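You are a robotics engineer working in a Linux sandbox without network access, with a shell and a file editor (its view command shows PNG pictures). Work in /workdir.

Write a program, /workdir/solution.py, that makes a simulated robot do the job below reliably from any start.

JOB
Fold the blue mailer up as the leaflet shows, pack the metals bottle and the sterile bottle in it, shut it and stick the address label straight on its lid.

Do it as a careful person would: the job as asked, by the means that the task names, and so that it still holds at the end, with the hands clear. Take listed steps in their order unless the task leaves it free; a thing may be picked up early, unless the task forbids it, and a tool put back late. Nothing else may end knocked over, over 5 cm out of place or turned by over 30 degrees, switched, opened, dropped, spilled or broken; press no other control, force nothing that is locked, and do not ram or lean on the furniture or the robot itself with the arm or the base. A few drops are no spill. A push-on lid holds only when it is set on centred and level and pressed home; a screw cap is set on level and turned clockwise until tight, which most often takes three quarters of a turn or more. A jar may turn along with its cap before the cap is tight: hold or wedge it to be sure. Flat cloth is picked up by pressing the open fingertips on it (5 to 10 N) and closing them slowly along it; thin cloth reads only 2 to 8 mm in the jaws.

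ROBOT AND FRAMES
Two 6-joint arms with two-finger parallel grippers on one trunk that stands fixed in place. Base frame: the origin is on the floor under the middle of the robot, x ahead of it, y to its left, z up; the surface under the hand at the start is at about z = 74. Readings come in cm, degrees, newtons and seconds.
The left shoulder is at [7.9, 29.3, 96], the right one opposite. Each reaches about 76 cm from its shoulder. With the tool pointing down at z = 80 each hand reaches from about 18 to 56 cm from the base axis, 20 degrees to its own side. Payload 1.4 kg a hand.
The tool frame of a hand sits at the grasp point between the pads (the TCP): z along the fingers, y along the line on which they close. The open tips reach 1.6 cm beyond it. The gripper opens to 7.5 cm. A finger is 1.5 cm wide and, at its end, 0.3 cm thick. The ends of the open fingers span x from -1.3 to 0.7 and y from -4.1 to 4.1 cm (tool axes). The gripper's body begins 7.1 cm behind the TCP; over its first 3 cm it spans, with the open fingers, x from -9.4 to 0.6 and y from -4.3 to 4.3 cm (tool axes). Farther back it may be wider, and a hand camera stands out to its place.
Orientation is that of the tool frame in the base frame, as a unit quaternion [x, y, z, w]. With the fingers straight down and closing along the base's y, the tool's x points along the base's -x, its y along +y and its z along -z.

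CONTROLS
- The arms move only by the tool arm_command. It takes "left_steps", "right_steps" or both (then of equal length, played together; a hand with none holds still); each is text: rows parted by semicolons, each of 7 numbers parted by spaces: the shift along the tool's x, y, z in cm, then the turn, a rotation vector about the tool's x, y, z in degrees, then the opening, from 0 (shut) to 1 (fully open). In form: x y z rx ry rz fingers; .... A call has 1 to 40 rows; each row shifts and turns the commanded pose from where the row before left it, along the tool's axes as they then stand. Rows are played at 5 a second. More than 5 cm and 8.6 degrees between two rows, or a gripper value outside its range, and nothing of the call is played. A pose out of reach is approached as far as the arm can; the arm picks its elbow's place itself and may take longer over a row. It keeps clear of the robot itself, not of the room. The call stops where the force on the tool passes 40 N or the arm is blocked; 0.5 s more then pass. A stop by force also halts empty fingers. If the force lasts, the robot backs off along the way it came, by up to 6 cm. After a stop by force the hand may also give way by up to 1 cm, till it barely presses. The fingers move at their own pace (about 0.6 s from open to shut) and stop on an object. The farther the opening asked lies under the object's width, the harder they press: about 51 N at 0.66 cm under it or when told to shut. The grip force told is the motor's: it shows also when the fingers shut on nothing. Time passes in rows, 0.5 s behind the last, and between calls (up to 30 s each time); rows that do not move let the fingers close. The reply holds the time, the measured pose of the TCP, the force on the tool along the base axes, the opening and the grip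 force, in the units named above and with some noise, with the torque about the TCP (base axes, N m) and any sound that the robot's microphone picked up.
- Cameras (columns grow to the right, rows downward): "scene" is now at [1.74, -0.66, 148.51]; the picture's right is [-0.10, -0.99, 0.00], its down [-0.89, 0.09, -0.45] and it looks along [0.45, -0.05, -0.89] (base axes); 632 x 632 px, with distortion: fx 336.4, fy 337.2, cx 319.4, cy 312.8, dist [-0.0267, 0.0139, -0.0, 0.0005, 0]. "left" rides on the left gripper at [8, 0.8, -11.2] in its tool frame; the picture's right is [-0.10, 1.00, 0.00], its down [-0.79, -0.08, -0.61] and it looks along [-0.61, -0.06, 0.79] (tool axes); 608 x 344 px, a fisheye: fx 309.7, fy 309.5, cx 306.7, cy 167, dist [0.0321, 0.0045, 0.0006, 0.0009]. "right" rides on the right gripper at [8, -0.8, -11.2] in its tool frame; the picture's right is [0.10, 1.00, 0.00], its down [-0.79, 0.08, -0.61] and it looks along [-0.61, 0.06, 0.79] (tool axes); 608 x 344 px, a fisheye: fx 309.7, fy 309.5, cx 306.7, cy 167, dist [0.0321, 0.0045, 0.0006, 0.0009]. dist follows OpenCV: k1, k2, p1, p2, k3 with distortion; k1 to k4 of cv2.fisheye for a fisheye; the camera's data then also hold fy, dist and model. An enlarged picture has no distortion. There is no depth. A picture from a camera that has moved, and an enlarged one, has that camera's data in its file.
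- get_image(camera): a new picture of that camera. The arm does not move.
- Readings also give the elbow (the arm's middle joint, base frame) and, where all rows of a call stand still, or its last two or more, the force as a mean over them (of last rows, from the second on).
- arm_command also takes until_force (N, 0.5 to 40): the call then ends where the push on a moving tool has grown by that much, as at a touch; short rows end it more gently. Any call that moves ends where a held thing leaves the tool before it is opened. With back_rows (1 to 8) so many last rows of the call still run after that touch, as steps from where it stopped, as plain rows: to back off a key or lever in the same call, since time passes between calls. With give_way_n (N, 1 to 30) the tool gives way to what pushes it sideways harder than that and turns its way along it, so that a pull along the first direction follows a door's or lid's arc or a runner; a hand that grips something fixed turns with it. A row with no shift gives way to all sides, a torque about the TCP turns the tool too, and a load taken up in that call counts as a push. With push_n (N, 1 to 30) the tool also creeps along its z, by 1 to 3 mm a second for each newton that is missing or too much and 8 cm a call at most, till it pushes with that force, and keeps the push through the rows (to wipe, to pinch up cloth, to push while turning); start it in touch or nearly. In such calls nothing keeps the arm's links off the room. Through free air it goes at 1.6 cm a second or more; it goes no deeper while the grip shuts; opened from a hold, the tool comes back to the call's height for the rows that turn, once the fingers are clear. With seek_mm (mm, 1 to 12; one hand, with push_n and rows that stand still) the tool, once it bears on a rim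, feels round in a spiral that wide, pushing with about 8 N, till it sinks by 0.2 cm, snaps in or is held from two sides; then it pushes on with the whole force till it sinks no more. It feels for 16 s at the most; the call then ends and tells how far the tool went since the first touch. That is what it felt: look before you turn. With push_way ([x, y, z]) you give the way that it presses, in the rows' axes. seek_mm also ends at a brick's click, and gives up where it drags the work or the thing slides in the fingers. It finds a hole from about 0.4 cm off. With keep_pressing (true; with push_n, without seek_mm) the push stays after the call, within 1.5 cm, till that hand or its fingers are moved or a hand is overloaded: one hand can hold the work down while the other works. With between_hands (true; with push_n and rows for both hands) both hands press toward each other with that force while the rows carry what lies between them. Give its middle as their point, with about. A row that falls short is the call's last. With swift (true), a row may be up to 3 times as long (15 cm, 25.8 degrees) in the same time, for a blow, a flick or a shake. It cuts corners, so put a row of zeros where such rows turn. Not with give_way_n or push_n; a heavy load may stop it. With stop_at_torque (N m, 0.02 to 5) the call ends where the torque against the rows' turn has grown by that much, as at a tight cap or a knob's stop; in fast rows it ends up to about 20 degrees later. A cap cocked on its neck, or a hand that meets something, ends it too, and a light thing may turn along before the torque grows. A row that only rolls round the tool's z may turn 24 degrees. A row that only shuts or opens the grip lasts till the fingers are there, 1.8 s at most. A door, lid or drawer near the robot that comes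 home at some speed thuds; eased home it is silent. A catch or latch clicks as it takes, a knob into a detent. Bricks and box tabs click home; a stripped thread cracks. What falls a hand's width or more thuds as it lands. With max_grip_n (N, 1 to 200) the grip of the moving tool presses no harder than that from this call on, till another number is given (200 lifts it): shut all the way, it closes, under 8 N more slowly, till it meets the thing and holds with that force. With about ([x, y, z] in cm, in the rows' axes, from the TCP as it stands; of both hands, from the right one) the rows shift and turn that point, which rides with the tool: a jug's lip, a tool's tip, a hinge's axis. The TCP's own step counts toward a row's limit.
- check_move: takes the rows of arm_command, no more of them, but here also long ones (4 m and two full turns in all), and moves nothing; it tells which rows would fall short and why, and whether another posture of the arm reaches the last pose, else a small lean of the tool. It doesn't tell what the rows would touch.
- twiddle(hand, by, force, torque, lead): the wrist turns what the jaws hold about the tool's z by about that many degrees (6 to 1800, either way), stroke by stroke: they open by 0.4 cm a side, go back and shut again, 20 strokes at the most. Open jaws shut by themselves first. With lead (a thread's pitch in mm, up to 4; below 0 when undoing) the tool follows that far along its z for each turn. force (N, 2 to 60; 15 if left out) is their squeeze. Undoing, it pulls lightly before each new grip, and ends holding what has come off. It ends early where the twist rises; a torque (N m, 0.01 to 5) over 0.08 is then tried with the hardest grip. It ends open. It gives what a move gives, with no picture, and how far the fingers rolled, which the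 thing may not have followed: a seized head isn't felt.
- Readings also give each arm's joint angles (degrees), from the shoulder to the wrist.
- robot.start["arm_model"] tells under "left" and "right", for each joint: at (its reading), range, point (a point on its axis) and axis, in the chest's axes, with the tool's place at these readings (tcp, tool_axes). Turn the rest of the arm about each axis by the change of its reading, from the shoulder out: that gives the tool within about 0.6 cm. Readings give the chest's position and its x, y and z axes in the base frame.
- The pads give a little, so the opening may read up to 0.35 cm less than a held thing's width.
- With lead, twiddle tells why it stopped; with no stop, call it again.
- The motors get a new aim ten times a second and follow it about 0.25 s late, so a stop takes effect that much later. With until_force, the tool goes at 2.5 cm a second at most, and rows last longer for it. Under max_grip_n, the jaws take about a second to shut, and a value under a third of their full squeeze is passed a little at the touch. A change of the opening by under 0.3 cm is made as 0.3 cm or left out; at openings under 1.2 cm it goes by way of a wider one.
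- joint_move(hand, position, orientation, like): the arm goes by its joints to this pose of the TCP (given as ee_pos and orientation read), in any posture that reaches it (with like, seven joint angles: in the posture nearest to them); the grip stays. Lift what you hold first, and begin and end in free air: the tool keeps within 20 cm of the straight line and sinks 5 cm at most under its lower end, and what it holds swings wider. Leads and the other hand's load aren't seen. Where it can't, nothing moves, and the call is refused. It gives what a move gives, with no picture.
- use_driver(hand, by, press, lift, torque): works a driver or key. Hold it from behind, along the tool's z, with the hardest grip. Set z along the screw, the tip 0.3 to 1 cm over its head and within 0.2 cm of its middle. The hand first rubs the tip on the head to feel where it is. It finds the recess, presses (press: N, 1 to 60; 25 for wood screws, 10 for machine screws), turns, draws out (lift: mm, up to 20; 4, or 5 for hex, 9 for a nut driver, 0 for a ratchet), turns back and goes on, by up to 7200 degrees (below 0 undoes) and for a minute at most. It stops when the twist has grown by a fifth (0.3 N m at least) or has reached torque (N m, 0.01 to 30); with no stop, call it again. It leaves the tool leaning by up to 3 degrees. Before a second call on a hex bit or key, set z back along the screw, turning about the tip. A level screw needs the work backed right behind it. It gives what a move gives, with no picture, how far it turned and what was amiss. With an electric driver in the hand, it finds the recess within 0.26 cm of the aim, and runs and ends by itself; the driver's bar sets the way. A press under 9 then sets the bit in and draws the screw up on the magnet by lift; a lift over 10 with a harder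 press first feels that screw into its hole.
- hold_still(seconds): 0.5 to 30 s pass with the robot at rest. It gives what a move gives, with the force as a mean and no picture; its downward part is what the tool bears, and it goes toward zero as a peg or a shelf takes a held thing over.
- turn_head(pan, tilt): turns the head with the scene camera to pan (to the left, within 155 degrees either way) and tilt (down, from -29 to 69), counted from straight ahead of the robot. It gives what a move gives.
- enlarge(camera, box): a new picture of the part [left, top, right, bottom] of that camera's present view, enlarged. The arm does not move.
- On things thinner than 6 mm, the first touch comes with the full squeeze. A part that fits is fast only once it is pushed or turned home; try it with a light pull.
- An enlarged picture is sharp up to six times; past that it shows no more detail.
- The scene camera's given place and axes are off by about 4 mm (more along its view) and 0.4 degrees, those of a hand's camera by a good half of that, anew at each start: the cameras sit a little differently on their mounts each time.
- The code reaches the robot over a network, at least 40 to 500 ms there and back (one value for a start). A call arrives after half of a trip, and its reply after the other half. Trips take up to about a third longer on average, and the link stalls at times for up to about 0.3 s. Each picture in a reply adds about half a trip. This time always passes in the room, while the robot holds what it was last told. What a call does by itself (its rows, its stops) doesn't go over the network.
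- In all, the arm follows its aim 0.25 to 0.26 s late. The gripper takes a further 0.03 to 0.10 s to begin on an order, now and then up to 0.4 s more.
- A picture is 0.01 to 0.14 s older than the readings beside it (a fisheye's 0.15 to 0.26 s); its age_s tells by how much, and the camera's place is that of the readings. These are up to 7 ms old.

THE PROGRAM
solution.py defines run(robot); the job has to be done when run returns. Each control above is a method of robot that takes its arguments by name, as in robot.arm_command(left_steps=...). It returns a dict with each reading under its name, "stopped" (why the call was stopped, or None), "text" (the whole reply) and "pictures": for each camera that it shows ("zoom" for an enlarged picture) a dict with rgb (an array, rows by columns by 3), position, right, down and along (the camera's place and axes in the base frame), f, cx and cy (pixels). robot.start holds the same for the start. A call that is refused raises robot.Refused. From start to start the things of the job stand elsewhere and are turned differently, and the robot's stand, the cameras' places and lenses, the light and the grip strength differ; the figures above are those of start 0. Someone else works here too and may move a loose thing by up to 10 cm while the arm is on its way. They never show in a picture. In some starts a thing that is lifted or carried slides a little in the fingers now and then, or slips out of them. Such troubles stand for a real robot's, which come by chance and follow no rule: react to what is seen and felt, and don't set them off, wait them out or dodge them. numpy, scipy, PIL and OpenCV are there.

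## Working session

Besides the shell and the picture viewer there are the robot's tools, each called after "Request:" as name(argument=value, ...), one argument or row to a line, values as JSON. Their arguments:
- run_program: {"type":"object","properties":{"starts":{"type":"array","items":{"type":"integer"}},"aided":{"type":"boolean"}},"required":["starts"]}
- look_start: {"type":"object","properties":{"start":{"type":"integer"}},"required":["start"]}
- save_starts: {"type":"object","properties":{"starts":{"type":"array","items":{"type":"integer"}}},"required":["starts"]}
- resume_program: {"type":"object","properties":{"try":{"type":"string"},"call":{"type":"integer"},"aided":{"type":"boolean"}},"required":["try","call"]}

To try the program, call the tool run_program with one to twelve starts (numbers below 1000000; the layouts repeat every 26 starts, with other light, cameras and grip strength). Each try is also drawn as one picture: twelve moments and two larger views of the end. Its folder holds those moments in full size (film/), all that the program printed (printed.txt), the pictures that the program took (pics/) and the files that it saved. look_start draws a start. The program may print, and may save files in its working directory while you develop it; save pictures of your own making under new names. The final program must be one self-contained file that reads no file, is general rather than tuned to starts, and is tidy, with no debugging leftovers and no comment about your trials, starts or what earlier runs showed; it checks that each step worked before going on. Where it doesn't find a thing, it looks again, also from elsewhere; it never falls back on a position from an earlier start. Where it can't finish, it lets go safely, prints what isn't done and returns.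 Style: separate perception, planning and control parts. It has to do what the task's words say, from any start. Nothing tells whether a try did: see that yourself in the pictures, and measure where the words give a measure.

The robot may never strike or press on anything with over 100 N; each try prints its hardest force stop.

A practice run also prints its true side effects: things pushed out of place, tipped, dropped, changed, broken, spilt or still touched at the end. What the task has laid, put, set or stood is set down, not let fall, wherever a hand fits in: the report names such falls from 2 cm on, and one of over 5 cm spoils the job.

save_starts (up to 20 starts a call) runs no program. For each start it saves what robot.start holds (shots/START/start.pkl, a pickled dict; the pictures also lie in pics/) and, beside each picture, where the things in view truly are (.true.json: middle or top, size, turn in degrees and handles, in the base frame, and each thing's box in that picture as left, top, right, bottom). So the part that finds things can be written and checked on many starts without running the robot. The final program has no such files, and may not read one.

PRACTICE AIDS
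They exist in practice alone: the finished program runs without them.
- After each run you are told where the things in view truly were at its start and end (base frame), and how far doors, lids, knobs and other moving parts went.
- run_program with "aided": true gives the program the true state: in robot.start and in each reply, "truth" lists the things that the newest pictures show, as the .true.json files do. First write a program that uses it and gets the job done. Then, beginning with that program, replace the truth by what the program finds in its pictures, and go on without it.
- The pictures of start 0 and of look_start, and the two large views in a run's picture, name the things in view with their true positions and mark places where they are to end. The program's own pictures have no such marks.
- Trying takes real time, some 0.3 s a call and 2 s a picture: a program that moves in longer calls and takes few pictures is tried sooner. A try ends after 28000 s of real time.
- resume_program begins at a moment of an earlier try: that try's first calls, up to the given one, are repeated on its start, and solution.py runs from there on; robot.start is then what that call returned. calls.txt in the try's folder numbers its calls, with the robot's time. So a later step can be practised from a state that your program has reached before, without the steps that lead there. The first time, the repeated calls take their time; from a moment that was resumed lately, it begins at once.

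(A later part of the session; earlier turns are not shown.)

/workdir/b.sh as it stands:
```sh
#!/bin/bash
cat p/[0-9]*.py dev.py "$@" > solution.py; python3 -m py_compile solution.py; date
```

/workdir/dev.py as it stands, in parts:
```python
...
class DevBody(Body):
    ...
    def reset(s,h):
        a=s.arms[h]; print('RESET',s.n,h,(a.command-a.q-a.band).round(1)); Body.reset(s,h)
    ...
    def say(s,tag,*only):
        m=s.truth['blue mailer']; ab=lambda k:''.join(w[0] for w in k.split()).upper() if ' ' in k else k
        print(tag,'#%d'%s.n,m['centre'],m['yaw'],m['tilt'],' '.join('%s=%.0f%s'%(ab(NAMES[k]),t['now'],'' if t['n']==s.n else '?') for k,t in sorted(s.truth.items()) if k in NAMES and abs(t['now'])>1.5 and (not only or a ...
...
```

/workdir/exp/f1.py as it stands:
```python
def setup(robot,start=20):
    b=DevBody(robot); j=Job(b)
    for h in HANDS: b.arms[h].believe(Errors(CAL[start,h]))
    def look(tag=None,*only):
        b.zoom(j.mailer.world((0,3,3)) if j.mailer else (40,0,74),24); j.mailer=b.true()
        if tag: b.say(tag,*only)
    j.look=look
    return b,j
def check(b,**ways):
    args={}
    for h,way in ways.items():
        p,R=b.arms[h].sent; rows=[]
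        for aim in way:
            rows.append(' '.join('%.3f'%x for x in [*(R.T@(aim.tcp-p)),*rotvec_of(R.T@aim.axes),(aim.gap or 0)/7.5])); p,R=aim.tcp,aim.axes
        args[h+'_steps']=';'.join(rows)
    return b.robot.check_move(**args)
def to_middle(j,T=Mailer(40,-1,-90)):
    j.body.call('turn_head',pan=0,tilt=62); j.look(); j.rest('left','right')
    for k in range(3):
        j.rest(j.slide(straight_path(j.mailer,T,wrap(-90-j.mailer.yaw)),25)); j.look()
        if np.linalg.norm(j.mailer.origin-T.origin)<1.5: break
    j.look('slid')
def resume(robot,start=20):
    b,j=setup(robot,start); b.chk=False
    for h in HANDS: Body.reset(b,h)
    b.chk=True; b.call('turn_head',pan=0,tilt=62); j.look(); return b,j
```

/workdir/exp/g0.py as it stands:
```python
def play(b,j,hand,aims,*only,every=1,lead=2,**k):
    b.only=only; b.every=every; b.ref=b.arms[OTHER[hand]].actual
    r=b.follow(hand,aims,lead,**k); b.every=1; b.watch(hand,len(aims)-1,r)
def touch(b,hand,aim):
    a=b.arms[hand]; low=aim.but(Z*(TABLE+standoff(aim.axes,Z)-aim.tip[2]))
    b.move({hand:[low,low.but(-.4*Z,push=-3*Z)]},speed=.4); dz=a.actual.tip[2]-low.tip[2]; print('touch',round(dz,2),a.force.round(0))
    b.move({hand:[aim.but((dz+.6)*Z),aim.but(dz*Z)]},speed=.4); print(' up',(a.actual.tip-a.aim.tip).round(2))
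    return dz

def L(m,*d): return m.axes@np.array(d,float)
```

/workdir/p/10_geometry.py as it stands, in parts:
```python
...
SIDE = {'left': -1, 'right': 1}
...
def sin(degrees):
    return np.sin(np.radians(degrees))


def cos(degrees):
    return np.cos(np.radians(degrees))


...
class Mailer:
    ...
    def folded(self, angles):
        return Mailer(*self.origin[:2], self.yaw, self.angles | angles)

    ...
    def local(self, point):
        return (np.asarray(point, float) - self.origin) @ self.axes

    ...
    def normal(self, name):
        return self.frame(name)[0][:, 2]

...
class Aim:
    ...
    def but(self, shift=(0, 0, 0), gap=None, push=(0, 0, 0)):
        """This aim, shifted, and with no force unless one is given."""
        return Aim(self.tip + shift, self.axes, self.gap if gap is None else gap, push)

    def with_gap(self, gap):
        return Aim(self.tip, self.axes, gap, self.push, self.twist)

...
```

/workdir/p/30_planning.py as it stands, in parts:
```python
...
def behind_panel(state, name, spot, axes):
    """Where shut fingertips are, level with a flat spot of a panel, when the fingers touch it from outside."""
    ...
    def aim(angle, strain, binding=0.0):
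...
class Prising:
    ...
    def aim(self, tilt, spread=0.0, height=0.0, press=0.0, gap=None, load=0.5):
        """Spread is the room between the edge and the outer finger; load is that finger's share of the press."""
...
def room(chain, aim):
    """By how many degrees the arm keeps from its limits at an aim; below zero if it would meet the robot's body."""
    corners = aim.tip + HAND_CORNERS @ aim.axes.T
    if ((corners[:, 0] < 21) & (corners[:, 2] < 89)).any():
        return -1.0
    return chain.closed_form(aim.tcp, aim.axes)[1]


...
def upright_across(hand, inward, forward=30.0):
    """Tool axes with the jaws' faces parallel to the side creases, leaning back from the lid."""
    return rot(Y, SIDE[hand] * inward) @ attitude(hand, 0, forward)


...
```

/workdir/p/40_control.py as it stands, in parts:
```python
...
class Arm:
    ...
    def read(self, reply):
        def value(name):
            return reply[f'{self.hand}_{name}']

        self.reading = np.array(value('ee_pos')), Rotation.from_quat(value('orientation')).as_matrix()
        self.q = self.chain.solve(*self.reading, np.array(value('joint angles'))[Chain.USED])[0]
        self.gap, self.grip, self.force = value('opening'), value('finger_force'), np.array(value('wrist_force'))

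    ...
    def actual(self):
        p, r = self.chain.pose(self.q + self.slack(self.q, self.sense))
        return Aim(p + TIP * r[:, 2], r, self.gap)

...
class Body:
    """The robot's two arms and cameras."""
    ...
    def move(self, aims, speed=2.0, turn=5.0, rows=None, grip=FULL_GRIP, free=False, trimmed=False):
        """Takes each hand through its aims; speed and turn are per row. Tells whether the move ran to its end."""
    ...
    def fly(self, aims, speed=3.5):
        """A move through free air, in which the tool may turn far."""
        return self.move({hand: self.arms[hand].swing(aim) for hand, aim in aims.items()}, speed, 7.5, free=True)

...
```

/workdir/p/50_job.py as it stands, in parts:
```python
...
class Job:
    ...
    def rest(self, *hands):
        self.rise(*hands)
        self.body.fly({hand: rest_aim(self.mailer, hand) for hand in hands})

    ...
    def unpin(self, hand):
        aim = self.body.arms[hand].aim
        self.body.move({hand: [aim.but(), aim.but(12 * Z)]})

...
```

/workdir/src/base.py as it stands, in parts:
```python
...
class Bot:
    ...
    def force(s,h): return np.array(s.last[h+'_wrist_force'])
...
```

```bash
cd /workdir && cat rect.py | head -40; ls runs/0[0-2]*/pics | grep -c png; ls runs/003_start0/pics runs/005_start20/pics runs/006_start20/pics | head -80 | tr '\n' ' '; ls v
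```

```text
import json,glob,cv2,numpy as np
run='runs/005_start20/pics/'
fs=sorted(glob.glob(run+'*zoom.png'))[:4]
c0=np.array([37.1,5.7,74.2]); a=np.radians(-92); R=np.array([[np.cos(a),-np.sin(a),0],[np.sin(a),np.cos(a),0],[0,0,1]])
S=32
u,v=np.meshgrid(np.arange(-22*S,22*S)/S,27-np.arange(0,39*S)/S)
P=np.stack([u,v,0*u],-1)@R.T+c0
out=np.zeros(u.shape+(3,),np.uint8)
for f in [fs[0],fs[3],fs[1],fs[2]]:
    c=json.load(open(f[:-3]+'json')); im=cv2.imread(f)
    d=P-c['position']; z=d@c['along']; x=c['cx']+c['f']*(d@c['right'])/z; y=c['cy']+c['f']*(d@c['down'])/z
    w=cv2.remap(im,x.astype('f'),y.astype('f'),cv2.INTER_CUBIC); m=(x>1)&(y>1)&(x<630)&(y<630); out[m]=w[m]
out=(255*(out/255.)**0.7).astype(np.uint8)
for k in range(-20,21,5):
    cv2.line(out,((k+22)*S,0),((k+22)*S,15),(0,0,255),1); cv2.putText(out,str(k),((k+22)*S+2,28),0,.5,(0,0,255))
for k in range(-10,26,5):
    cv2.line(out,(0,(27-k)*S),(15,(27-k)*S),(0,0,255),1); cv2.putText(out,str(k),(18,(27-k)*S),0,.5,(0,0,255))
cv2.imwrite('v/a.png',out)
312
runs/003_start0/pics: 000_left.json 000_left.png 000_right.json 000_right.png 000_scene.json 000_scene.png 001_zoom.json 001_zoom.png 002_zoom.json 002_zoom.png 003_zoom.json 003_zoom.png 004_zoom.json 004_zoom.png 005_zoom.json 005_zoom.png 006_zoom.json 006_zoom.png 007_zoom.json 007_zoom.png 008_zoom.json 008_zoom.png  runs/005_start20/pics: 000_left.json 000_left.png 000_right.json 000_right.png 000_scene.json 000_scene.png 002_scene.json 002_scene.png 004_zoom.json 004_zoom.png 005_zoom.json 005_zoom.png 006_zoom.json 006_zoom.png 007_zoom.json 007_zoom.png 012_zoom.json 012_zoom.png 013_zoom.json 013_zoom.png 014_right.json 014_right.png 017_zoom.json 017_zoom.png 018_zoom.json 018_zoom.png 020_right.json 020_right.png 022_zoom.json 022_zoom.png 023_zoom.json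 023_zoom.png  runs/006_start20/pics: 000_left.json 000_left.png 000_right.json 000_right.png 000_scene.json 000_scene.png 002_scene.json 002_scene.png 007_zoom.json 007_zoom.png 009_zoom.json 009_zoom.png 012_zoom.json 012_zoom.png 014_zoom.json 014_zoom.png 016_zoom.json 016_zoom.png 019_zoom.json 019_zoom.png 022_zoom.json a.png
a13.png
a20.png
b.png
m0.png
m1.png
m2.png
s.png
```

```bash
cd /workdir && python3 rect.py; cp runs/056_start20/film.png v/film.png
```

```text
(no output)
```

View /workdir/v/a.png

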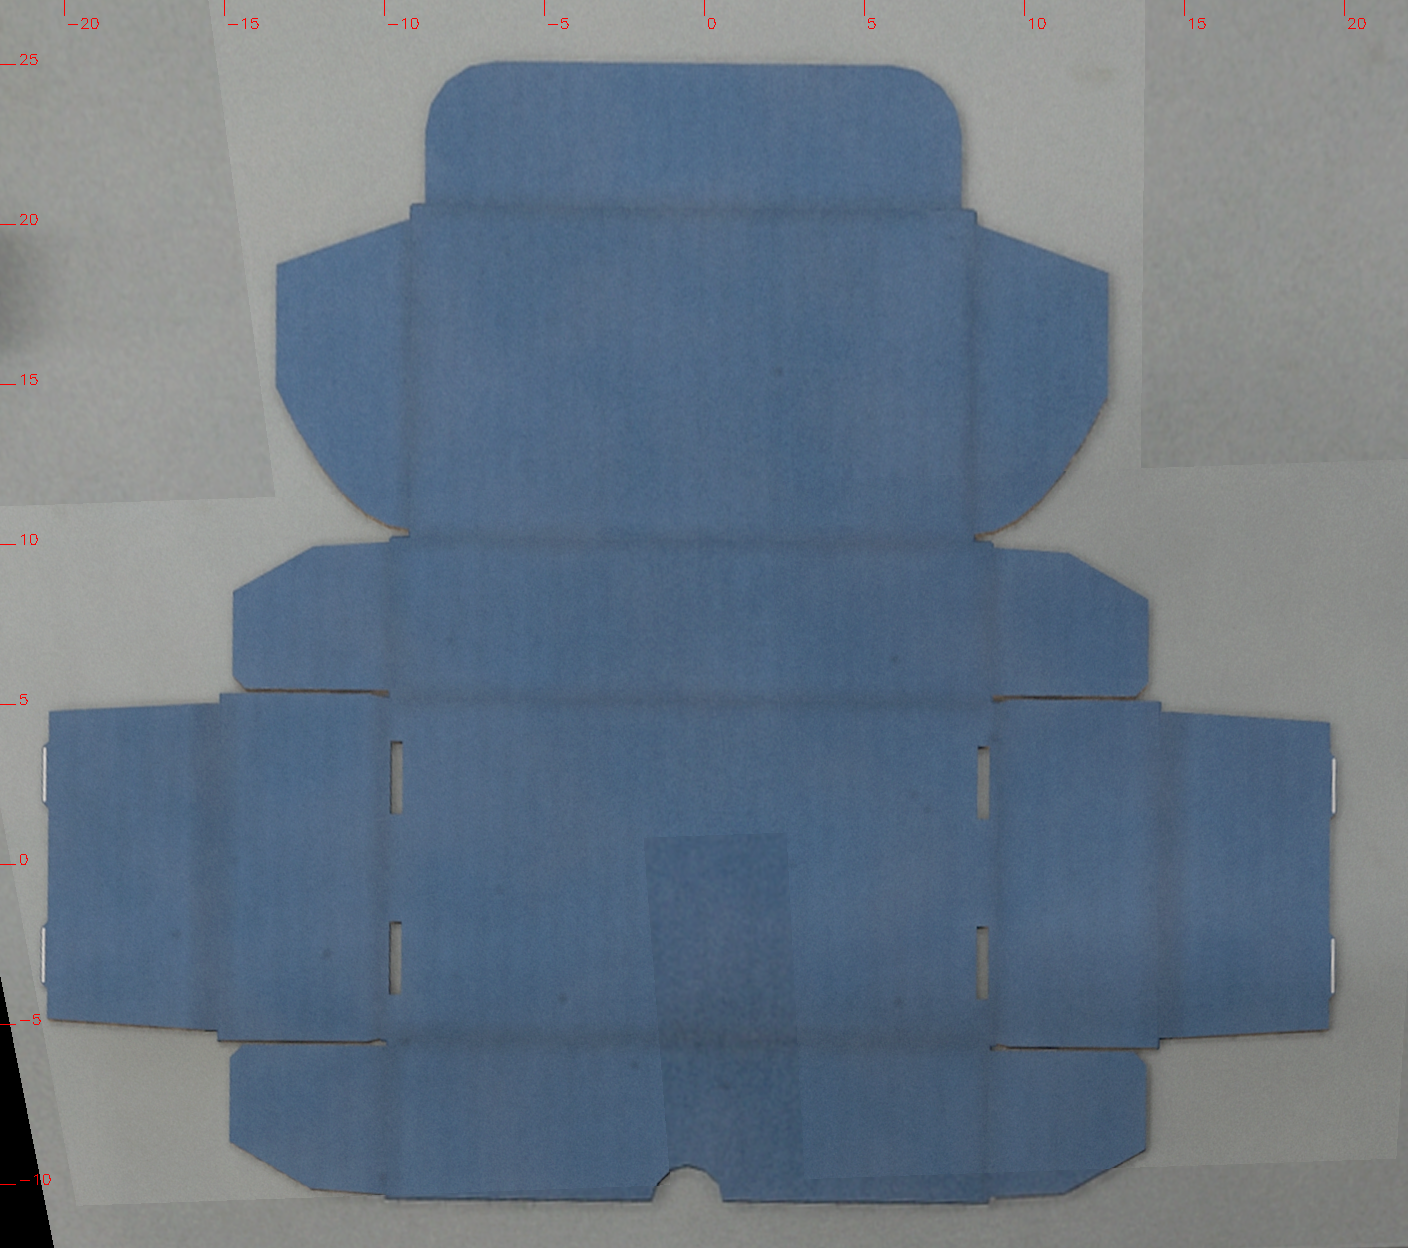

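```bash
cd /workdir && cat > exp/g6.py <<'E'
def squeeze(b,j,hand,fw=28,v=-2.0):
    s=SIDE[hand]; m=j.mailer; a=b.arms[hand]; on=(hand+' in',hand+' top',hand+' out')
    def S(t): b.say('%s g%.2f %.0f z%.2f F%.0f ears %s'%(t,a.gap,a.grip,a.reading[0][2],a.force[2],[b.truth[hand+e]['centre'][2] for e in (' front ear',' back ear')]),*on)
    D=[m.aim((s*(o-g/2*cos(t)),v,h+.3+g/2*sin(t)),upright_across(hand,t,fw),g,(-s*f,0,0)) for o,h,t,g,f in [(13.4,9,30,7.5,0),(13,2.6,30,7.5,0),(9.75,2.6,30,7.5,2.5),(9.75,2.6,40,5,2.5),(9.75,2.5,20,3.4,1),(9.75,2.5,5,2,0),(9.75,2.5,0,.85,0)]]
    print([round(room(a.chain,d)) for d in D])
    b.fly({hand:D[0].but(4*Z)})
    b.move({hand:D[:-1]},speed=.6,grip=10); S('d'); b.move({hand:D[-1]},speed=.5,grip=10); S('d')
    for g in (8,25):
        b.move({hand:D[-1].with_gap(0)},rows=6,grip=g); S('sq')
        for k in range(2):
            b.move({hand:a.aim.but(-.3*Z,push=-(g+3*k)*Z)},rows=4,grip=g); S('push')
    j.look()
    b.move({hand:a.aim.but(gap=3)},rows=4); S('open'); b.move({hand:a.aim.but(-8*a.aim.axes[:,2])})
def run(robot):
    b,j=setup(robot); b.chk=False; Body.reset(b,'right'); j.look()
    squeeze(b,j,'right'); j.rest('right'); j.look('end')
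E
./b.sh exp/f1.py exp/g0.py exp/g6.py
```

```text
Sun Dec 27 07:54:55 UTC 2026
```

Request:
resume_program(
  try="053_start20",
  call=312,
  aided=true,
)

```text
start 20: the program ran to its end; ended at 638 s after 18 calls; force stops 1, the hardest at 40 N; side effects: kit mailer left inner is still touched; picture: runs/057_start20/film.png
truly, at the start (base frame, cm): blue mailer middle [37.1, 5.7, 74.1], turned -92.0 degrees; metals bottle middle [34.9, 36.2, 75.7], turned 122.0 degrees; blue mailer inside top [37.5, 5.6, 74.2], turned -92.0 degrees; sterile bottle middle [55.1, 32.0, 75.7], turned -4.0 degrees; address label middle [40.3, -43.4, 81.5], turned -75.0 degrees; blue mailer left inner wall middle [37.8, 23.2, 74.1], turned to 0.0 degrees (shut 90.0, open 0.0); blue mailer left wall top middle [37.7, 20.5, 74.1], turned to 0.0 degrees (shut 90.0, open 0.0); blue mailer right front ear middle [29.1, -5.7, 74.1], turned to -0.0 degrees (shut 90.0, open 0.0); blue mailer left front ear middle [29.9, 17.6, 74.1], turned to -0.0 degrees (shut 90.0, open 0.0); blue mailer left outer wall middle [37.6, 17.8, 74.1], turned to 0.0 degrees (shut 90.0, open 0.0); blue mailer right outer wall middle [36.7, -6.4, 74.1], turned to 0.0 degrees (shut 90.0, open 0.0); blue mailer right wall top middle [36.6, -9.2, 74.1], turned to 0.0 degrees (shut 90.0, open 0.0); blue mailer right inner wall middle [36.5, -11.8, 74.1], turned to 0.0 degrees (shut 90.0, open 0.0); blue mailer left back ear middle [45.2, 17.0, 74.1], turned to 0.0 degrees (shut 90.0, open 0.0); blue mailer front wall middle [29.4, 5.9, 74.1], turned to 0.0 degrees (shut 90.0, open 0.0); blue mailer right back ear middle [44.3, -6.2, 74.1], turned to 0.0 degrees (shut 90.0, open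 0.0)
truly, at the end (base frame, cm): blue mailer middle [38.9, 1.6, 74.1], turned -97.0 degrees; metals bottle middle [34.9, 36.2, 75.7], turned 122.0 degrees; blue mailer inside top [39.3, 1.6, 74.2], turned -97.0 degrees; sterile bottle middle [55.1, 32.0, 75.7], turned -4.0 degrees; address label middle [40.3, -43.4, 81.5], turned -75.0 degrees; blue mailer left inner wall middle [41.1, 19.0, 74.1], turned to 0.1 degrees (shut 90.0, open 0.0); blue mailer left wall top middle [40.8, 16.3, 74.1], turned to -0.1 degrees (shut 90.0, open 0.0); blue mailer left outer wall middle [40.4, 13.6, 74.1], turned to -0.1 degrees (shut 90.0, open 0.0); blue mailer left front ear middle [33.5, 13.7, 76.2], turned to -32.0 degrees (shut 90.0, open 0.0); blue mailer left back ear middle [46.5, 12.2, 76.4], turned to -21.2 degrees (shut 90.0, open 0.0); blue mailer left lid wing middle [46.0, 11.3, 84.5], turned to -11.9 degrees (shut 90.0, open 0.0); blue mailer front wall middle [33.3, 2.3, 76.5], turned to 81.6 degrees (shut 90.0, open 0.0); blue mailer back wall middle [44.2, 0.9, 76.6], turned to 88.4 degrees (shut 90.0, open 0.0); blue mailer right lid wing middle [42.6, -9.5, 84.5], turned to 13.3 degrees (shut 90.0, open 0.0); blue mailer right wall top middle [37.3, -11.0, 78.3], turned to 37.8 degrees (shut 90.0, open 0.0); blue mailer lid middle [44.3, 0.9, 84.3], turned to 1.0 degrees (shut 90.0, open 0.0)
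truly, parts that move: blue mailer left inner wall turns from 90 (shut) to 0 (open) degrees: 0 at the start, 0 to 3.7 on the way, 0.1 at the end; blue mailer left wall top turns from 90 (shut) to 0 (open) degrees: 0 at the start, -0.9 to 2.7 on the way, -0.1 at the end; blue mailer right front ear turns from 90 (shut) to 0 (open) degrees: -0 at the start, -0 to 90 on the way, 80.7 at the end; blue mailer left front ear turns from 90 (shut) to 0 (open) degrees: -0 at the start, -32.2 to -0 on the way, -32 at the end; blue mailer left outer wall turns from 90 (shut) to 0 (open) degrees: 0 at the start, -5.6 to 0 on the way, -0.1 at the end; blue mailer right outer wall turns from 90 (shut) to 0 (open) degrees: 0 at the start, 0 to 90.4 on the way, 51.5 at the end; blue mailer right wall top turns from 90 (shut) to 0 (open) degrees: 0 at the start, 0 to 66.2 on the way, 37.8 at the end; blue mailer right inner wall turns from 90 (shut) to 0 (open) degrees: 0 at the start, 0 to 115.2 on the way, 68.4 at the end
[36, 31, 36, 28, 40, 50, 54]
d g3.02 0 z77.90 F-0 ears [76.4, 76.5] #5 [39.2, 1.7, 74.1] -96.0 0 RI=92 RO=86 RT=48
d g0.85 1 z77.81 F1 ears [76.4, 76.5] #6 [39.2, 1.7, 74.1] -96.0 0 RI=112 RO=90 RT=63
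sq g0.60 12 z77.85 F-2 ears [76.4, 76.5] #7 [39.2, 1.7, 74.1] -96.0 0 RI=115 RO=90 RT=65
push g0.61 11 z77.63 F12 ears [76.4, 76.5] #8 [39.2, 1.7, 74.1] -96.0 0 RI=115 RO=90 RT=65
push g0.62 12 z76.93 F14 ears [76.4, 76.5] #9 [39.2, 1.7, 74.1] -96.0 0 RI=114 RO=90 RT=66
sq g0.59 24 z77.86 F-4 ears [77.2, 77.3] #10 [39.2, 1.7, 74.8] -96.0 1 RI=115 RO=90 RT=65
push g0.59 24 z76.66 F23 ears [76.4, 76.5] #11 [39.1, 1.7, 74.1] -97.0 0 RI=115 RO=90 RT=65
push g0.59 24 z76.65 F24 ears [76.4, 76.5] #12 [39.1, 1.7, 74.1] -97.0 0 RI=114 RO=90 RT=66
STOP 14 stopped in row 2 (right hand): the force on the tool passed its limit at 40 N (the readings are from after the stop); the commanded pose is now the me
open g1.47 0 z75.58 F5 ears [76.8, 76.5] #14 [39.0, 1.7, 74.1] -97.0 0 RI=115 RO=90 RT=65
end #18 [38.9, 1.6, 74.1] -97.0 0 back=88 front=82 LBE=-21 LFE=-32 LW=-12 RBE=86? RFE=81? RI=68? RW=13 RO=52? RT=38
```

```bash
cd /workdir && cat > exp/g8.py <<'E'
def run(robot):
    b,j=setup(robot); b.chk=False; Body.reset(b,'right'); j.look(); hand='right'; other='left'
    s=SIDE[hand]; m=j.mailer; a=b.arms[hand]; o=b.arms[other]; on=(hand+' in',hand+' top',hand+' out')
    def S(t): b.say('%s A%s F%s B%s F%s ears %s'%(t,m.local(a.actual.tip).round(1),(a.force@m.axes).round(0),m.local(o.actual.tip).round(1),(o.force@m.axes).round(0),[b.truth[hand+e]['centre'][2] for e in (' front ear',' back ear')]),*on)
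    t,g=68,3.6
    def H(u,w,fu=0,fw=0): return m.aim((s*(u-g/2*cos(t)),0,w+g/2*sin(t)),upright_across(hand,t,15),g,(-s*fu,0,-fw))
    D=[H(15,2.6),H(12,2.6,1),H(9.8,2.6,3),H(9.8,1.9,3,3),H(9.8,1.7,2,10)]
    print([round(room(a.chain,d)) for d in D])
    b.fly({hand:D[0].but(8*Z)}); b.move({hand:D[0]},free=True)
    for d in D[1:]: b.move({hand:d},speed=.5); S('H')
    j.look()
    j.unpin(other); S('unpin')
    def P(total,reach,lean,f):
        st=m.folded({hand+' outer':90,hand+' top':85,hand+' inner':total-175}); ax=upright_across(other,lean,28)
        return m.aim(behind_panel(st,hand+' inner',np.array([s*(15.06+reach),-1]),ax),ax,0,f*st.normal(hand+' inner'))
    W=[P(*k) for k in [(185,3.2,15,0),(200,3.2,15,0),(215,3.3,20,.5),(230,3.4,25,1),(245,3.5,30,1.5),(260,3.6,30,2),(270,3.6,30,3)]]
    print([round(room(o.chain,d)) for d in W])
    b.fly({other:W[0].but(8*Z)}); b.move({other:W[0]},free=True)
    for w in W[1:]: b.move({other:w},speed=.5); S('P')
    j.look()
    b.move({other:W[-1].but(push=L(m,s*6,0,0))},rows=3); S('P6')
    b.move({hand:D[-1].but(push=L(m,-s*3,0,-20))},rows=4); S('H20')
    b.move({hand:D[-1].but(push=L(m,-s*3,0,-30))},rows=4); S('H30')
    b.move({hand:D[-1].but(push=L(m,-s*1,0,-8))},rows=6); S('H8')
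    b.move({other:[W[-1].but(),W[-1].but(L(m,-s*4,0,1))]}); S('Poff')
    b.move({hand:[D[-1].but(),D[2].but(),D[0].but(3*Z)]}); j.rest('left','right'); j.look('end')
E
./b.sh exp/f1.py exp/g0.py exp/g8.py
```

```text
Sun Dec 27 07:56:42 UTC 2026
```

Request:
resume_program(
  try="053_start20",
  call=312,
  aided=true,
)

```text
start 20: the program ran to its end; ended at 656 s after 30 calls; force stops 0; side effects: none; picture: runs/058_start20/film.png
truly, at the start (base frame, cm): blue mailer middle [37.1, 5.7, 74.1], turned -92.0 degrees; metals bottle middle [34.9, 36.2, 75.7], turned 122.0 degrees; blue mailer inside top [37.5, 5.6, 74.2], turned -92.0 degrees; sterile bottle middle [55.1, 32.0, 75.7], turned -4.0 degrees; address label middle [40.3, -43.4, 81.5], turned -75.0 degrees; blue mailer left inner wall middle [37.8, 23.2, 74.1], turned to 0.0 degrees (shut 90.0, open 0.0); blue mailer left wall top middle [37.7, 20.5, 74.1], turned to 0.0 degrees (shut 90.0, open 0.0); blue mailer right front ear middle [29.1, -5.7, 74.1], turned to -0.0 degrees (shut 90.0, open 0.0); blue mailer left front ear middle [29.9, 17.6, 74.1], turned to -0.0 degrees (shut 90.0, open 0.0); blue mailer left outer wall middle [37.6, 17.8, 74.1], turned to 0.0 degrees (shut 90.0, open 0.0); blue mailer right outer wall middle [36.7, -6.4, 74.1], turned to 0.0 degrees (shut 90.0, open 0.0); blue mailer right wall top middle [36.6, -9.2, 74.1], turned to 0.0 degrees (shut 90.0, open 0.0); blue mailer right inner wall middle [36.5, -11.8, 74.1], turned to 0.0 degrees (shut 90.0, open 0.0); blue mailer left back ear middle [45.2, 17.0, 74.1], turned to 0.0 degrees (shut 90.0, open 0.0); blue mailer front wall middle [29.4, 5.9, 74.1], turned to 0.0 degrees (shut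 90.0, open 0.0); blue mailer right back ear middle [44.3, -6.2, 74.1], turned to 0.0 degrees (shut 90.0, open 0.0)
truly, at the end (base frame, cm): blue mailer middle [39.7, 2.9, 74.1], turned -97.0 degrees; metals bottle middle [34.9, 36.2, 75.7], turned 122.0 degrees; blue mailer inside top [40.1, 2.9, 74.2], turned -97.0 degrees; sterile bottle middle [55.1, 32.0, 75.7], turned -4.0 degrees; address label middle [40.3, -43.4, 81.5], turned -75.0 degrees; blue mailer left front ear middle [34.5, 14.9, 76.5], turned to -32.1 degrees (shut 90.0, open 0.0); blue mailer left lid wing middle [47.5, 12.6, 84.4], turned to -11.9 degrees (shut 90.0, open 0.0); blue mailer left inner wall middle [41.7, 20.3, 74.2], turned to 0.5 degrees (shut 90.0, open 0.0); blue mailer left wall top middle [41.4, 17.6, 74.1], turned to 0.2 degrees (shut 90.0, open 0.0); blue mailer right wall top middle [38.2, -9.6, 78.3], turned to 52.6 degrees (shut 90.0, open 0.0); blue mailer right lid wing middle [44.2, -8.2, 84.5], turned to 13.4 degrees (shut 90.0, open 0.0); blue mailer left outer wall middle [41.1, 14.9, 74.1], turned to 0.5 degrees (shut 90.0, open 0.0); blue mailer right inner wall middle [38.5, -7.3, 79.2], turned to 58.1 degrees (shut 90.0, open 0.0); blue mailer left back ear middle [47.3, 13.6, 76.4], turned to -21.1 degrees (shut 90.0, open 0.0); blue mailer right outer wall middle [38.4, -8.1, 76.1], turned to 51.4 degrees (shut 90.0, open 0.0); blue mailer right front ear middle [35.6, -6.1, 76.4], turned to 87.9 degrees (shut 90.0, open 0.0)
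truly, parts that move: blue mailer left inner wall turns from 90 (shut) to 0 (open) degrees: 0 at the start, 0 to 1 on the way, 0.5 at the end; blue mailer left wall top turns from 90 (shut) to 0 (open) degrees: 0 at the start, -0.9 to 0.3 on the way, 0.2 at the end; blue mailer right front ear turns from 90 (shut) to 0 (open) degrees: -0 at the start, -0 to 89.5 on the way, 87.9 at the end; blue mailer left front ear turns from 90 (shut) to 0 (open) degrees: -0 at the start, -32.2 to -0 on the way, -32.1 at the end; blue mailer left outer wall turns from 90 (shut) to 0 (open) degrees: 0 at the start, -1.1 to 0.5 on the way, 0.5 at the end; blue mailer right outer wall turns from 90 (shut) to 0 (open) degrees: 0 at the start, 0 to 89.1 on the way, 51.4 at the end; blue mailer right wall top turns from 90 (shut) to 0 (open) degrees: 0 at the start, 0 to 89.8 on the way, 52.6 at the end; blue mailer right inner wall turns from 90 (shut) to 0 (open) degrees: 0 at the start, 0 to 77.2 on the way, 58.1 at the end
[28, 32, 29, 27, 27]
H A[11.2 -0.1  4.3] F[ 2. -0.  3.] B[-16.9  -1.2   0.2] F[ 1. -0. 20.] ears [76.4, 76.5] #6 [39.2, 1.6, 74.1] -96.0 0 RI=63 RO=51 RT=38
H A[ 8.9 -0.2  4.3] F[ 3. -2.  2.] B[-16.9  -1.2   0.2] F[ 1.  0. 19.] ears [76.5, 76.6] #7 [39.2, 1.6, 74.2] -96.0 0 RI=66 RO=85 RT=38
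H A[ 8.9 -0.1  3.8] F[ 2. -3.  6.] B[-16.9  -1.2   0.2] F[ 0. -0. 19.] ears [76.4, 76.5] #8 [39.2, 1.6, 74.1] -96.0 0 RI=71 RO=85 RT=54
H A[8.9 0.  3.9] F[ 1. -2. 14.] B[-16.9  -1.2   0.2] F[ 1.  1. 18.] ears [76.4, 76.5] #9 [39.2, 1.6, 74.1] -96.0 0 RI=59 RO=84 RT=68
unpin A[8.9 0.  3.9] F[-1. -2. 14.] B[-17.6  -3.9   7.8] F[-1. -1. -3.] ears [76.4, 76.5] #11 [39.1, 1.7, 74.1] -95.0 0 RI=54 RO=84 RT=71
[66, 66, 62, 58, 56, 57, 58]
RESET 12 left [ -2.2 -11.4   1.6  -3.3  -2.2  -0.7]
P A[8.9 0.  3.9] F[ 0. -2. 13.] B[ 5.8 -1.   4.5] F[-0.  1.  2.] ears [76.4, 76.6] #15 [39.2, 1.7, 74.2] -95.0 1 RI=53 RO=84 RT=72
P A[8.9 0.  3.9] F[ 1. -2. 13.] B[ 5.9 -1.   3.5] F[-1.  0.  3.] ears [76.4, 76.6] #16 [39.2, 1.7, 74.2] -95.0 1 RI=58 RO=85 RT=70
P A[8.9 0.1 3.9] F[ 0. -0. 12.] B[ 6.6 -0.9  2.8] F[-0. -1.  3.] ears [76.4, 76.6] #17 [39.2, 1.7, 74.6] -95.0 3 RI=71 RO=87 RT=70
P A[8.9 0.1 3.8] F[ 0. -2. 12.] B[ 7.3 -1.   2.2] F[-0.  0.  2.] ears [76.4, 76.6] #18 [39.2, 1.6, 74.9] -95.0 5 RI=73 RO=88 RT=80
P A[8.9 0.1 3.8] F[ 1. -2. 12.] B[ 8.2 -1.   2. ] F[-5. -3.  3.] ears [76.4, 76.6] #19 [39.2, 1.6, 75.1] -95.0 6 RI=77 RO=89 RT=90
P A[8.9 0.1 3.8] F[ 0. -1. 13.] B[ 8.2 -1.   1.9] F[-9. -3.  5.] ears [76.4, 76.6] #20 [39.2, 1.6, 75.1] -95.0 6 RI=77 RO=89 RT=90
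P6 A[9.1 0.2 3.7] F[ 3. -2. 13.] B[ 8.4 -0.9  1.7] F[-12.  -5.   4.] ears [76.4, 76.6] #22 [39.2, 1.3, 75.1] -94.0 6 RI=77 RO=89 RT=90
H20 A[9.1 0.  3.9] F[ 6.  0. 24.] B[ 8.4 -0.9  1.7] F[-12.  -4.   5.] ears [76.4, 76.6] #23 [39.2, 1.3, 75.1] -94.0 6 RI=77 RO=89 RT=90
H30 A[ 9.  -0.1  3.9] F[ 5. -0. 32.] B[ 8.4 -0.9  1.7] F[-13.  -4.   5.] ears [76.4, 76.6] #24 [39.2, 1.3, 74.9] -94.0 5 RI=77 RO=89 RT=90
H8 A[9.2 0.2 3.6] F[ 6. -2.  7.] B[ 8.4 -0.9  1.7] F[-14.  -5.   8.] ears [76.4, 76.6] #25 [39.2, 1.3, 75.1] -94.0 6 RI=77 RO=89 RT=90
Poff A[9.1 0.2 3.6] F[ 2. -1.  6.] B[ 4.9 -0.8  2.6] F[ 4.  2. -2.] ears [76.4, 76.6] #26 [39.3, 1.4, 75.1] -95.0 6 RI=58 RO=88 RT=89
end #30 [39.7, 2.9, 74.1] -97.0 0 back=85? front=91? LBE=-21 LFE=-32 LW=-12 RBE=84? RFE=88 RI=58 RW=13 RO=51 RT=53
```

```bash
cd /workdir && python3 - <<'E'
s=open('exp/g8.py').read()
s=s.replace("D=[H(15,2.6),H(12,2.6,1),H(9.8,2.6,3),H(9.8,1.9,3,3),H(9.8,1.7,2,10)]","D=[H(15,2.6),H(12,2.6,1),H(9.8,2.6,4),H(9.7,2.3,3,0)]")
s=s.replace("hand+' top':85,hand+' inner':total-175","hand+' top':65,hand+' inner':total-155")
s=s.replace("b.fly({other:W[0].but(8*Z)}); b.move({other:W[0]},free=True)","b.chk=True; b.fly({other:W[0].but(8*Z)}); b.chk=False; b.move({other:W[0]},free=True)")
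s=s.replace("""    b.move({other:W[-1].but(push=L(m,s*6,0,0))},rows=3); S('P6')
    b.move({hand:D[-1].but(push=L(m,-s*3,0,-20))},rows=4); S('H20')
    b.move({hand:D[-1].but(push=L(m,-s*3,0,-30))},rows=4); S('H30')
""","""    D.append(H(9.7,1.8))
    for f in (3,8,14,22,30): b.move({hand:D[-1].but(push=L(m,-s*4,0,-f))},rows=4); S('H%d'%f)
""")
open('exp/g8.py','w').write(s)
E
./b.sh exp/f1.py exp/g0.py exp/g8.py
```

```text
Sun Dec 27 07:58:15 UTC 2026
```

Request:
resume_program(
  try="053_start20",
  call=312,
  aided=true,
)

```text
start 20: the program ran to its end; ended at 660 s after 33 calls; force stops 0; side effects: none; picture: runs/059_start20/film.png
truly, at the start (base frame, cm): blue mailer middle [37.1, 5.7, 74.1], turned -92.0 degrees; metals bottle middle [34.9, 36.2, 75.7], turned 122.0 degrees; blue mailer inside top [37.5, 5.6, 74.2], turned -92.0 degrees; sterile bottle middle [55.1, 32.0, 75.7], turned -4.0 degrees; address label middle [40.3, -43.4, 81.5], turned -75.0 degrees; blue mailer left inner wall middle [37.8, 23.2, 74.1], turned to 0.0 degrees (shut 90.0, open 0.0); blue mailer left wall top middle [37.7, 20.5, 74.1], turned to 0.0 degrees (shut 90.0, open 0.0); blue mailer right front ear middle [29.1, -5.7, 74.1], turned to -0.0 degrees (shut 90.0, open 0.0); blue mailer left front ear middle [29.9, 17.6, 74.1], turned to -0.0 degrees (shut 90.0, open 0.0); blue mailer left outer wall middle [37.6, 17.8, 74.1], turned to 0.0 degrees (shut 90.0, open 0.0); blue mailer right outer wall middle [36.7, -6.4, 74.1], turned to 0.0 degrees (shut 90.0, open 0.0); blue mailer right wall top middle [36.6, -9.2, 74.1], turned to 0.0 degrees (shut 90.0, open 0.0); blue mailer right inner wall middle [36.5, -11.8, 74.1], turned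 to 0.0 degrees (shut 90.0, open 0.0); blue mailer left back ear middle [45.2, 17.0, 74.1], turned to 0.0 degrees (shut 90.0, open 0.0); blue mailer front wall middle [29.4, 5.9, 74.1], turned to 0.0 degrees (shut 90.0, open 0.0); blue mailer right back ear middle [44.3, -6.2, 74.1], turned to 0.0 degrees (shut 90.0, open 0.0)
truly, at the end (base frame, cm): blue mailer middle [38.0, 3.2, 74.1], turned -86.0 degrees; metals bottle middle [34.9, 36.2, 75.7], turned 122.0 degrees; blue mailer inside top [38.4, 3.3, 74.2], turned -86.0 degrees; sterile bottle middle [55.1, 32.0, 75.7], turned -4.0 degrees; address label middle [40.3, -43.4, 81.5], turned -75.0 degrees; blue mailer right wall top middle [39.0, -9.7, 78.0], turned to 37.7 degrees (shut 90.0, open 0.0); blue mailer right inner wall middle [38.9, -7.7, 79.6], turned to 62.5 degrees (shut 90.0, open 0.0); blue mailer right lid wing middle [44.8, -6.8, 84.5], turned to 13.4 degrees (shut 90.0, open 0.0); blue mailer left front ear middle [30.8, 14.0, 76.5], turned to -32.1 degrees (shut 90.0, open 0.0); blue mailer left inner wall middle [36.7, 20.7, 74.1], turned to 0.1 degrees (shut 90.0, open 0.0); blue mailer left lid wing middle [43.9, 14.3, 84.4], turned to -11.9 degrees (shut 90.0, open 0.0); blue mailer right outer wall middle [38.9, -8.0, 75.9], turned to 47.2 degrees (shut 90.0, open 0.0); blue mailer left wall top middle [36.9, 18.0, 74.1], turned to -0.1 degrees (shut 90.0, open 0.0); blue mailer right front ear middle [35.8, -6.4, 76.4], turned to 88.4 degrees (shut 90.0, open 0.0); blue mailer right back ear middle [42.0, -6.1, 76.6], turned to 82.4 degrees (shut 90.0, open 0.0); blue mailer left outer wall middle [37.1, 15.3, 74.1], turned to 0.3 degrees (shut 90.0, open 0.0)
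truly, parts that move: blue mailer left inner wall turns from 90 (shut) to 0 (open) degrees: 0 at the start, 0 to 1 on the way, 0.1 at the end; blue mailer left wall top turns from 90 (shut) to 0 (open) degrees: 0 at the start, -0.9 to 0 on the way, -0.1 at the end; blue mailer right front ear turns from 90 (shut) to 0 (open) degrees: -0 at the start, -0 to 90 on the way, 88.4 at the end; blue mailer left front ear turns from 90 (shut) to 0 (open) degrees: -0 at the start, -32.2 to -0 on the way, -32.1 at the end; blue mailer left outer wall turns from 90 (shut) to 0 (open) degrees: 0 at the start, 0 to 1 on the way, 0.3 at the end; blue mailer right outer wall turns from 90 (shut) to 0 (open) degrees: 0 at the start, 0 to 90.5 on the way, 47.2 at the end; blue mailer right wall top turns from 90 (shut) to 0 (open) degrees: 0 at the start, 0 to 46.3 on the way, 37.7 at the end; blue mailer right inner wall turns from 90 (shut) to 0 (open) degrees: 0 at the start, 0 to 75.4 on the way, 62.5 at the end
51 RT=38
H A[ 8.7 -0.3  4.5] F[ 4. -2.  3.] B[-16.9  -1.2   0.2] F[ 1.  1. 19.] ears [76.7, 76.8] #7 [39.2, 1.6, 74.3] -96.0 1 RI=64 RO=90 RT=38
H A[ 8.8 -0.3  4.1] F[ 2. -3.  3.] B[-16.9  -1.2   0.2] F[ 1. -0. 19.] ears [76.4, 76.5] #8 [39.2, 1.6, 74.1] -96.0 0 RI=65 RO=90 RT=40
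unpin A[ 8.8 -0.1  4.1] F[ 0. -1.  2.] B[-17.5  -3.9   7.7] F[-0. -0. -2.] ears [76.4, 76.5] #10 [38.9, 3.2, 74.1] -94.0 0 RI=68 RO=64 RT=42
[66, 66, 62, 59, 56, 57, 58]
RESET 12 left [ -2.3 -11.6   1.3  -3.1  -2.3  -0.8]
P A[ 8.7 -0.   4.1] F[-0. -1.  2.] B[ 6.  -1.1  4.7] F[-0.  1.  2.] ears [76.4, 76.7] #15 [39.6, 4.1, 74.1] -95.0 0 RI=70 RO=43 RT=41
P A[ 8.7 -0.   4.1] F[-1. -2.  3.] B[ 6.3 -0.9  3.9] F[-0. -0.  2.] ears [76.4, 76.7] #16 [39.6, 4.1, 74.1] -95.0 0 RI=71 RO=42 RT=41
P A[ 8.7 -0.   4.1] F[ 0. -2.  1.] B[ 6.7 -1.   3. ] F[-0. -1.  2.] ears [76.4, 76.7] #17 [39.6, 4.0, 74.1] -95.0 0 RI=71 RO=43 RT=41
P A[8.8 0.  4.1] F[ 1. -1.  1.] B[ 7.2 -0.9  2.3] F[-1.  0.  2.] ears [76.4, 76.7] #18 [39.3, 3.6, 74.1] -93.0 0 RI=73 RO=46 RT=42
P A[8.9 0.2 4. ] F[ 2. -1.  2.] B[ 7.8 -0.8  1.9] F[-5. -3.  3.] ears [76.4, 76.7] #19 [38.1, 3.2, 74.1] -85.0 0 RI=75 RO=48 RT=42
P A[9.1 0.3 4. ] F[ 4. -1.  2.] B[ 8.  -0.9  1.7] F[-8. -3.  4.] ears [76.4, 76.7] #20 [37.8, 3.0, 74.2] -83.0 0 RI=75 RO=48 RT=42
H3 A[9.1 0.4 4. ] F[10. -1.  8.] B[ 8.  -0.9  1.6] F[-9. -2.  4.] ears [76.4, 76.7] #22 [37.7, 3.0, 74.1] -83.0 0 RI=75 RO=48 RT=42
H8 A[9.1 0.5 4.1] F[ 8.  1. 11.] B[ 8.  -0.9  1.6] F[-9. -2.  3.] ears [76.4, 76.7] #23 [37.7, 3.0, 74.1] -83.0 0 RI=75 RO=48 RT=42
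H14 A[9.1 0.5 4.2] F[ 8. -2. 21.] B[ 8.  -0.9  1.6] F[-8. -2.  3.] ears [76.4, 76.7] #24 [37.7, 3.0, 74.1] -83.0 0 RI=75 RO=48 RT=42
H22 A[9.  0.3 4.4] F[ 9.  1. 24.] B[ 8.  -0.9  1.5] F[-7. -3.  3.] ears [76.4, 76.7] #25 [37.7, 3.0, 74.1] -83.0 0 RI=75 RO=48 RT=43
H30 A[9.  0.1 4.2] F[ 8. -2. 33.] B[ 7.9 -0.9  1.5] F[-7. -2.  2.] ears [76.4, 76.6] #26 [37.7, 3.0, 74.1] -83.0 0 RI=74 RO=47 RT=45
STOP 27 stopped in row 7 (right hand): the held thing left the tool; the commanded pose is now the measured one
H8 A[9.1 0.5 4.2] F[ 1. -0.  2.] B[ 7.8 -0.9  1.4] F[-1. -1. -0.] ears [76.4, 76.6] #27 [37.7, 3.0, 74.1] -83.0 0 RI=73 RO=46 RT=46
Poff A[9.1 0.5 4.2] F[ 1. -0.  1.] B[ 2.7 -0.4  3. ] F[ 2.  3. -2.] ears [76.4, 76.6] #28 [38.1, 3.2, 74.1] -85.0 0 RI=74 RO=45 RT=46
RESET 31 left [ 0.7  3.1  1.8 -4.2 -3.7 -0.4]
end #33 [38.0, 3.2, 74.1] -86.0 0 back=85? front=92? LBE=-21? LFE=-32 LW=-12 RBE=82 RFE=88 RI=62 RW=13 RO=47 RT=38
```

```bash
cd /workdir && cat > exp/g8.py <<'E'
def run(robot):
    b,j=setup(robot); b.chk=False; Body.reset(b,'right'); j.look(); hand='right'; other='left'
    s=SIDE[hand]; m=j.mailer; a=b.arms[hand]; o=b.arms[other]; on=(hand+' in',hand+' top',hand+' out')
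    def S(t): b.say('%s A%s F%s B%s F%s'%(t,m.local(a.actual.tip).round(1),(a.force@m.axes).round(0),m.local(o.actual.tip).round(1),(o.force@m.axes).round(0)),*on)
    t,g=68,3.6
    def H(u,w,fu=0,fw=0): return m.aim((s*(u-g/2*cos(t)),0,w+g/2*sin(t)),upright_across(hand,t,15),g,(-s*fu,0,-fw))
    D=[H(15,2.6),H(12,2.6,1),H(9.7,2.6,4),H(9.7,1.9,4,3),H(9.7,1.8,3,7)]
    b.fly({hand:D[0].but(8*Z)}); b.move({hand:D[0]},free=True)
    b.move({hand:D[1:]},speed=.5); S('H')
    Body.reset(b,other); j.unpin(other); S('unpin')
    def P(total,reach,lean,f):
        st=m.folded({hand+' outer':90,hand+' top':68,hand+' inner':total-158}); ax=upright_across(other,lean,28)
        return m.aim(behind_panel(st,hand+' inner',np.array([s*(15.06+reach),-1]),ax),ax,0,f*st.normal(hand+' inner'))
    W=[P(*k) for k in [(190,3.2,15,0),(210,3.2,15,0),(230,3.4,25,1),(245,3.5,30,1.5),(260,3.6,30,2),(270,3.6,30,5)]]
    b.fly({other:W[0].but(8*Z)}); b.move({other:W[0]},free=True)
    b.move({other:W[1:3]},speed=.5); S('P')
    b.move({hand:H(9.7,2.2,2.5,0)},rows=3); S('ease')
    for w in W[3:5]: b.move({other:w},speed=.5); S('P')
    b.move({other:W[5],hand:H(9.7,2.2,6,0)},rows=4); S('home')
    for f in (5,12,20,28): b.move({hand:H(9.7,1.8,6,f)},rows=4); S('H%d'%f)
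    j.look()
    b.move({hand:H(9.7,1.8,1,6),other:W[-1].but()},rows=6); S('H6')
    b.move({other:W[-1].but(L(m,-s*4,0,1))}); S('Poff')
    b.move({hand:[H(9.7,1.8),H(10,2.6),D[0].but(3*Z)]}); j.rest('left','right'); j.look('end')
E
./b.sh exp/f1.py exp/g0.py exp/g8.py
```

```text
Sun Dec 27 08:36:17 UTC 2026
```

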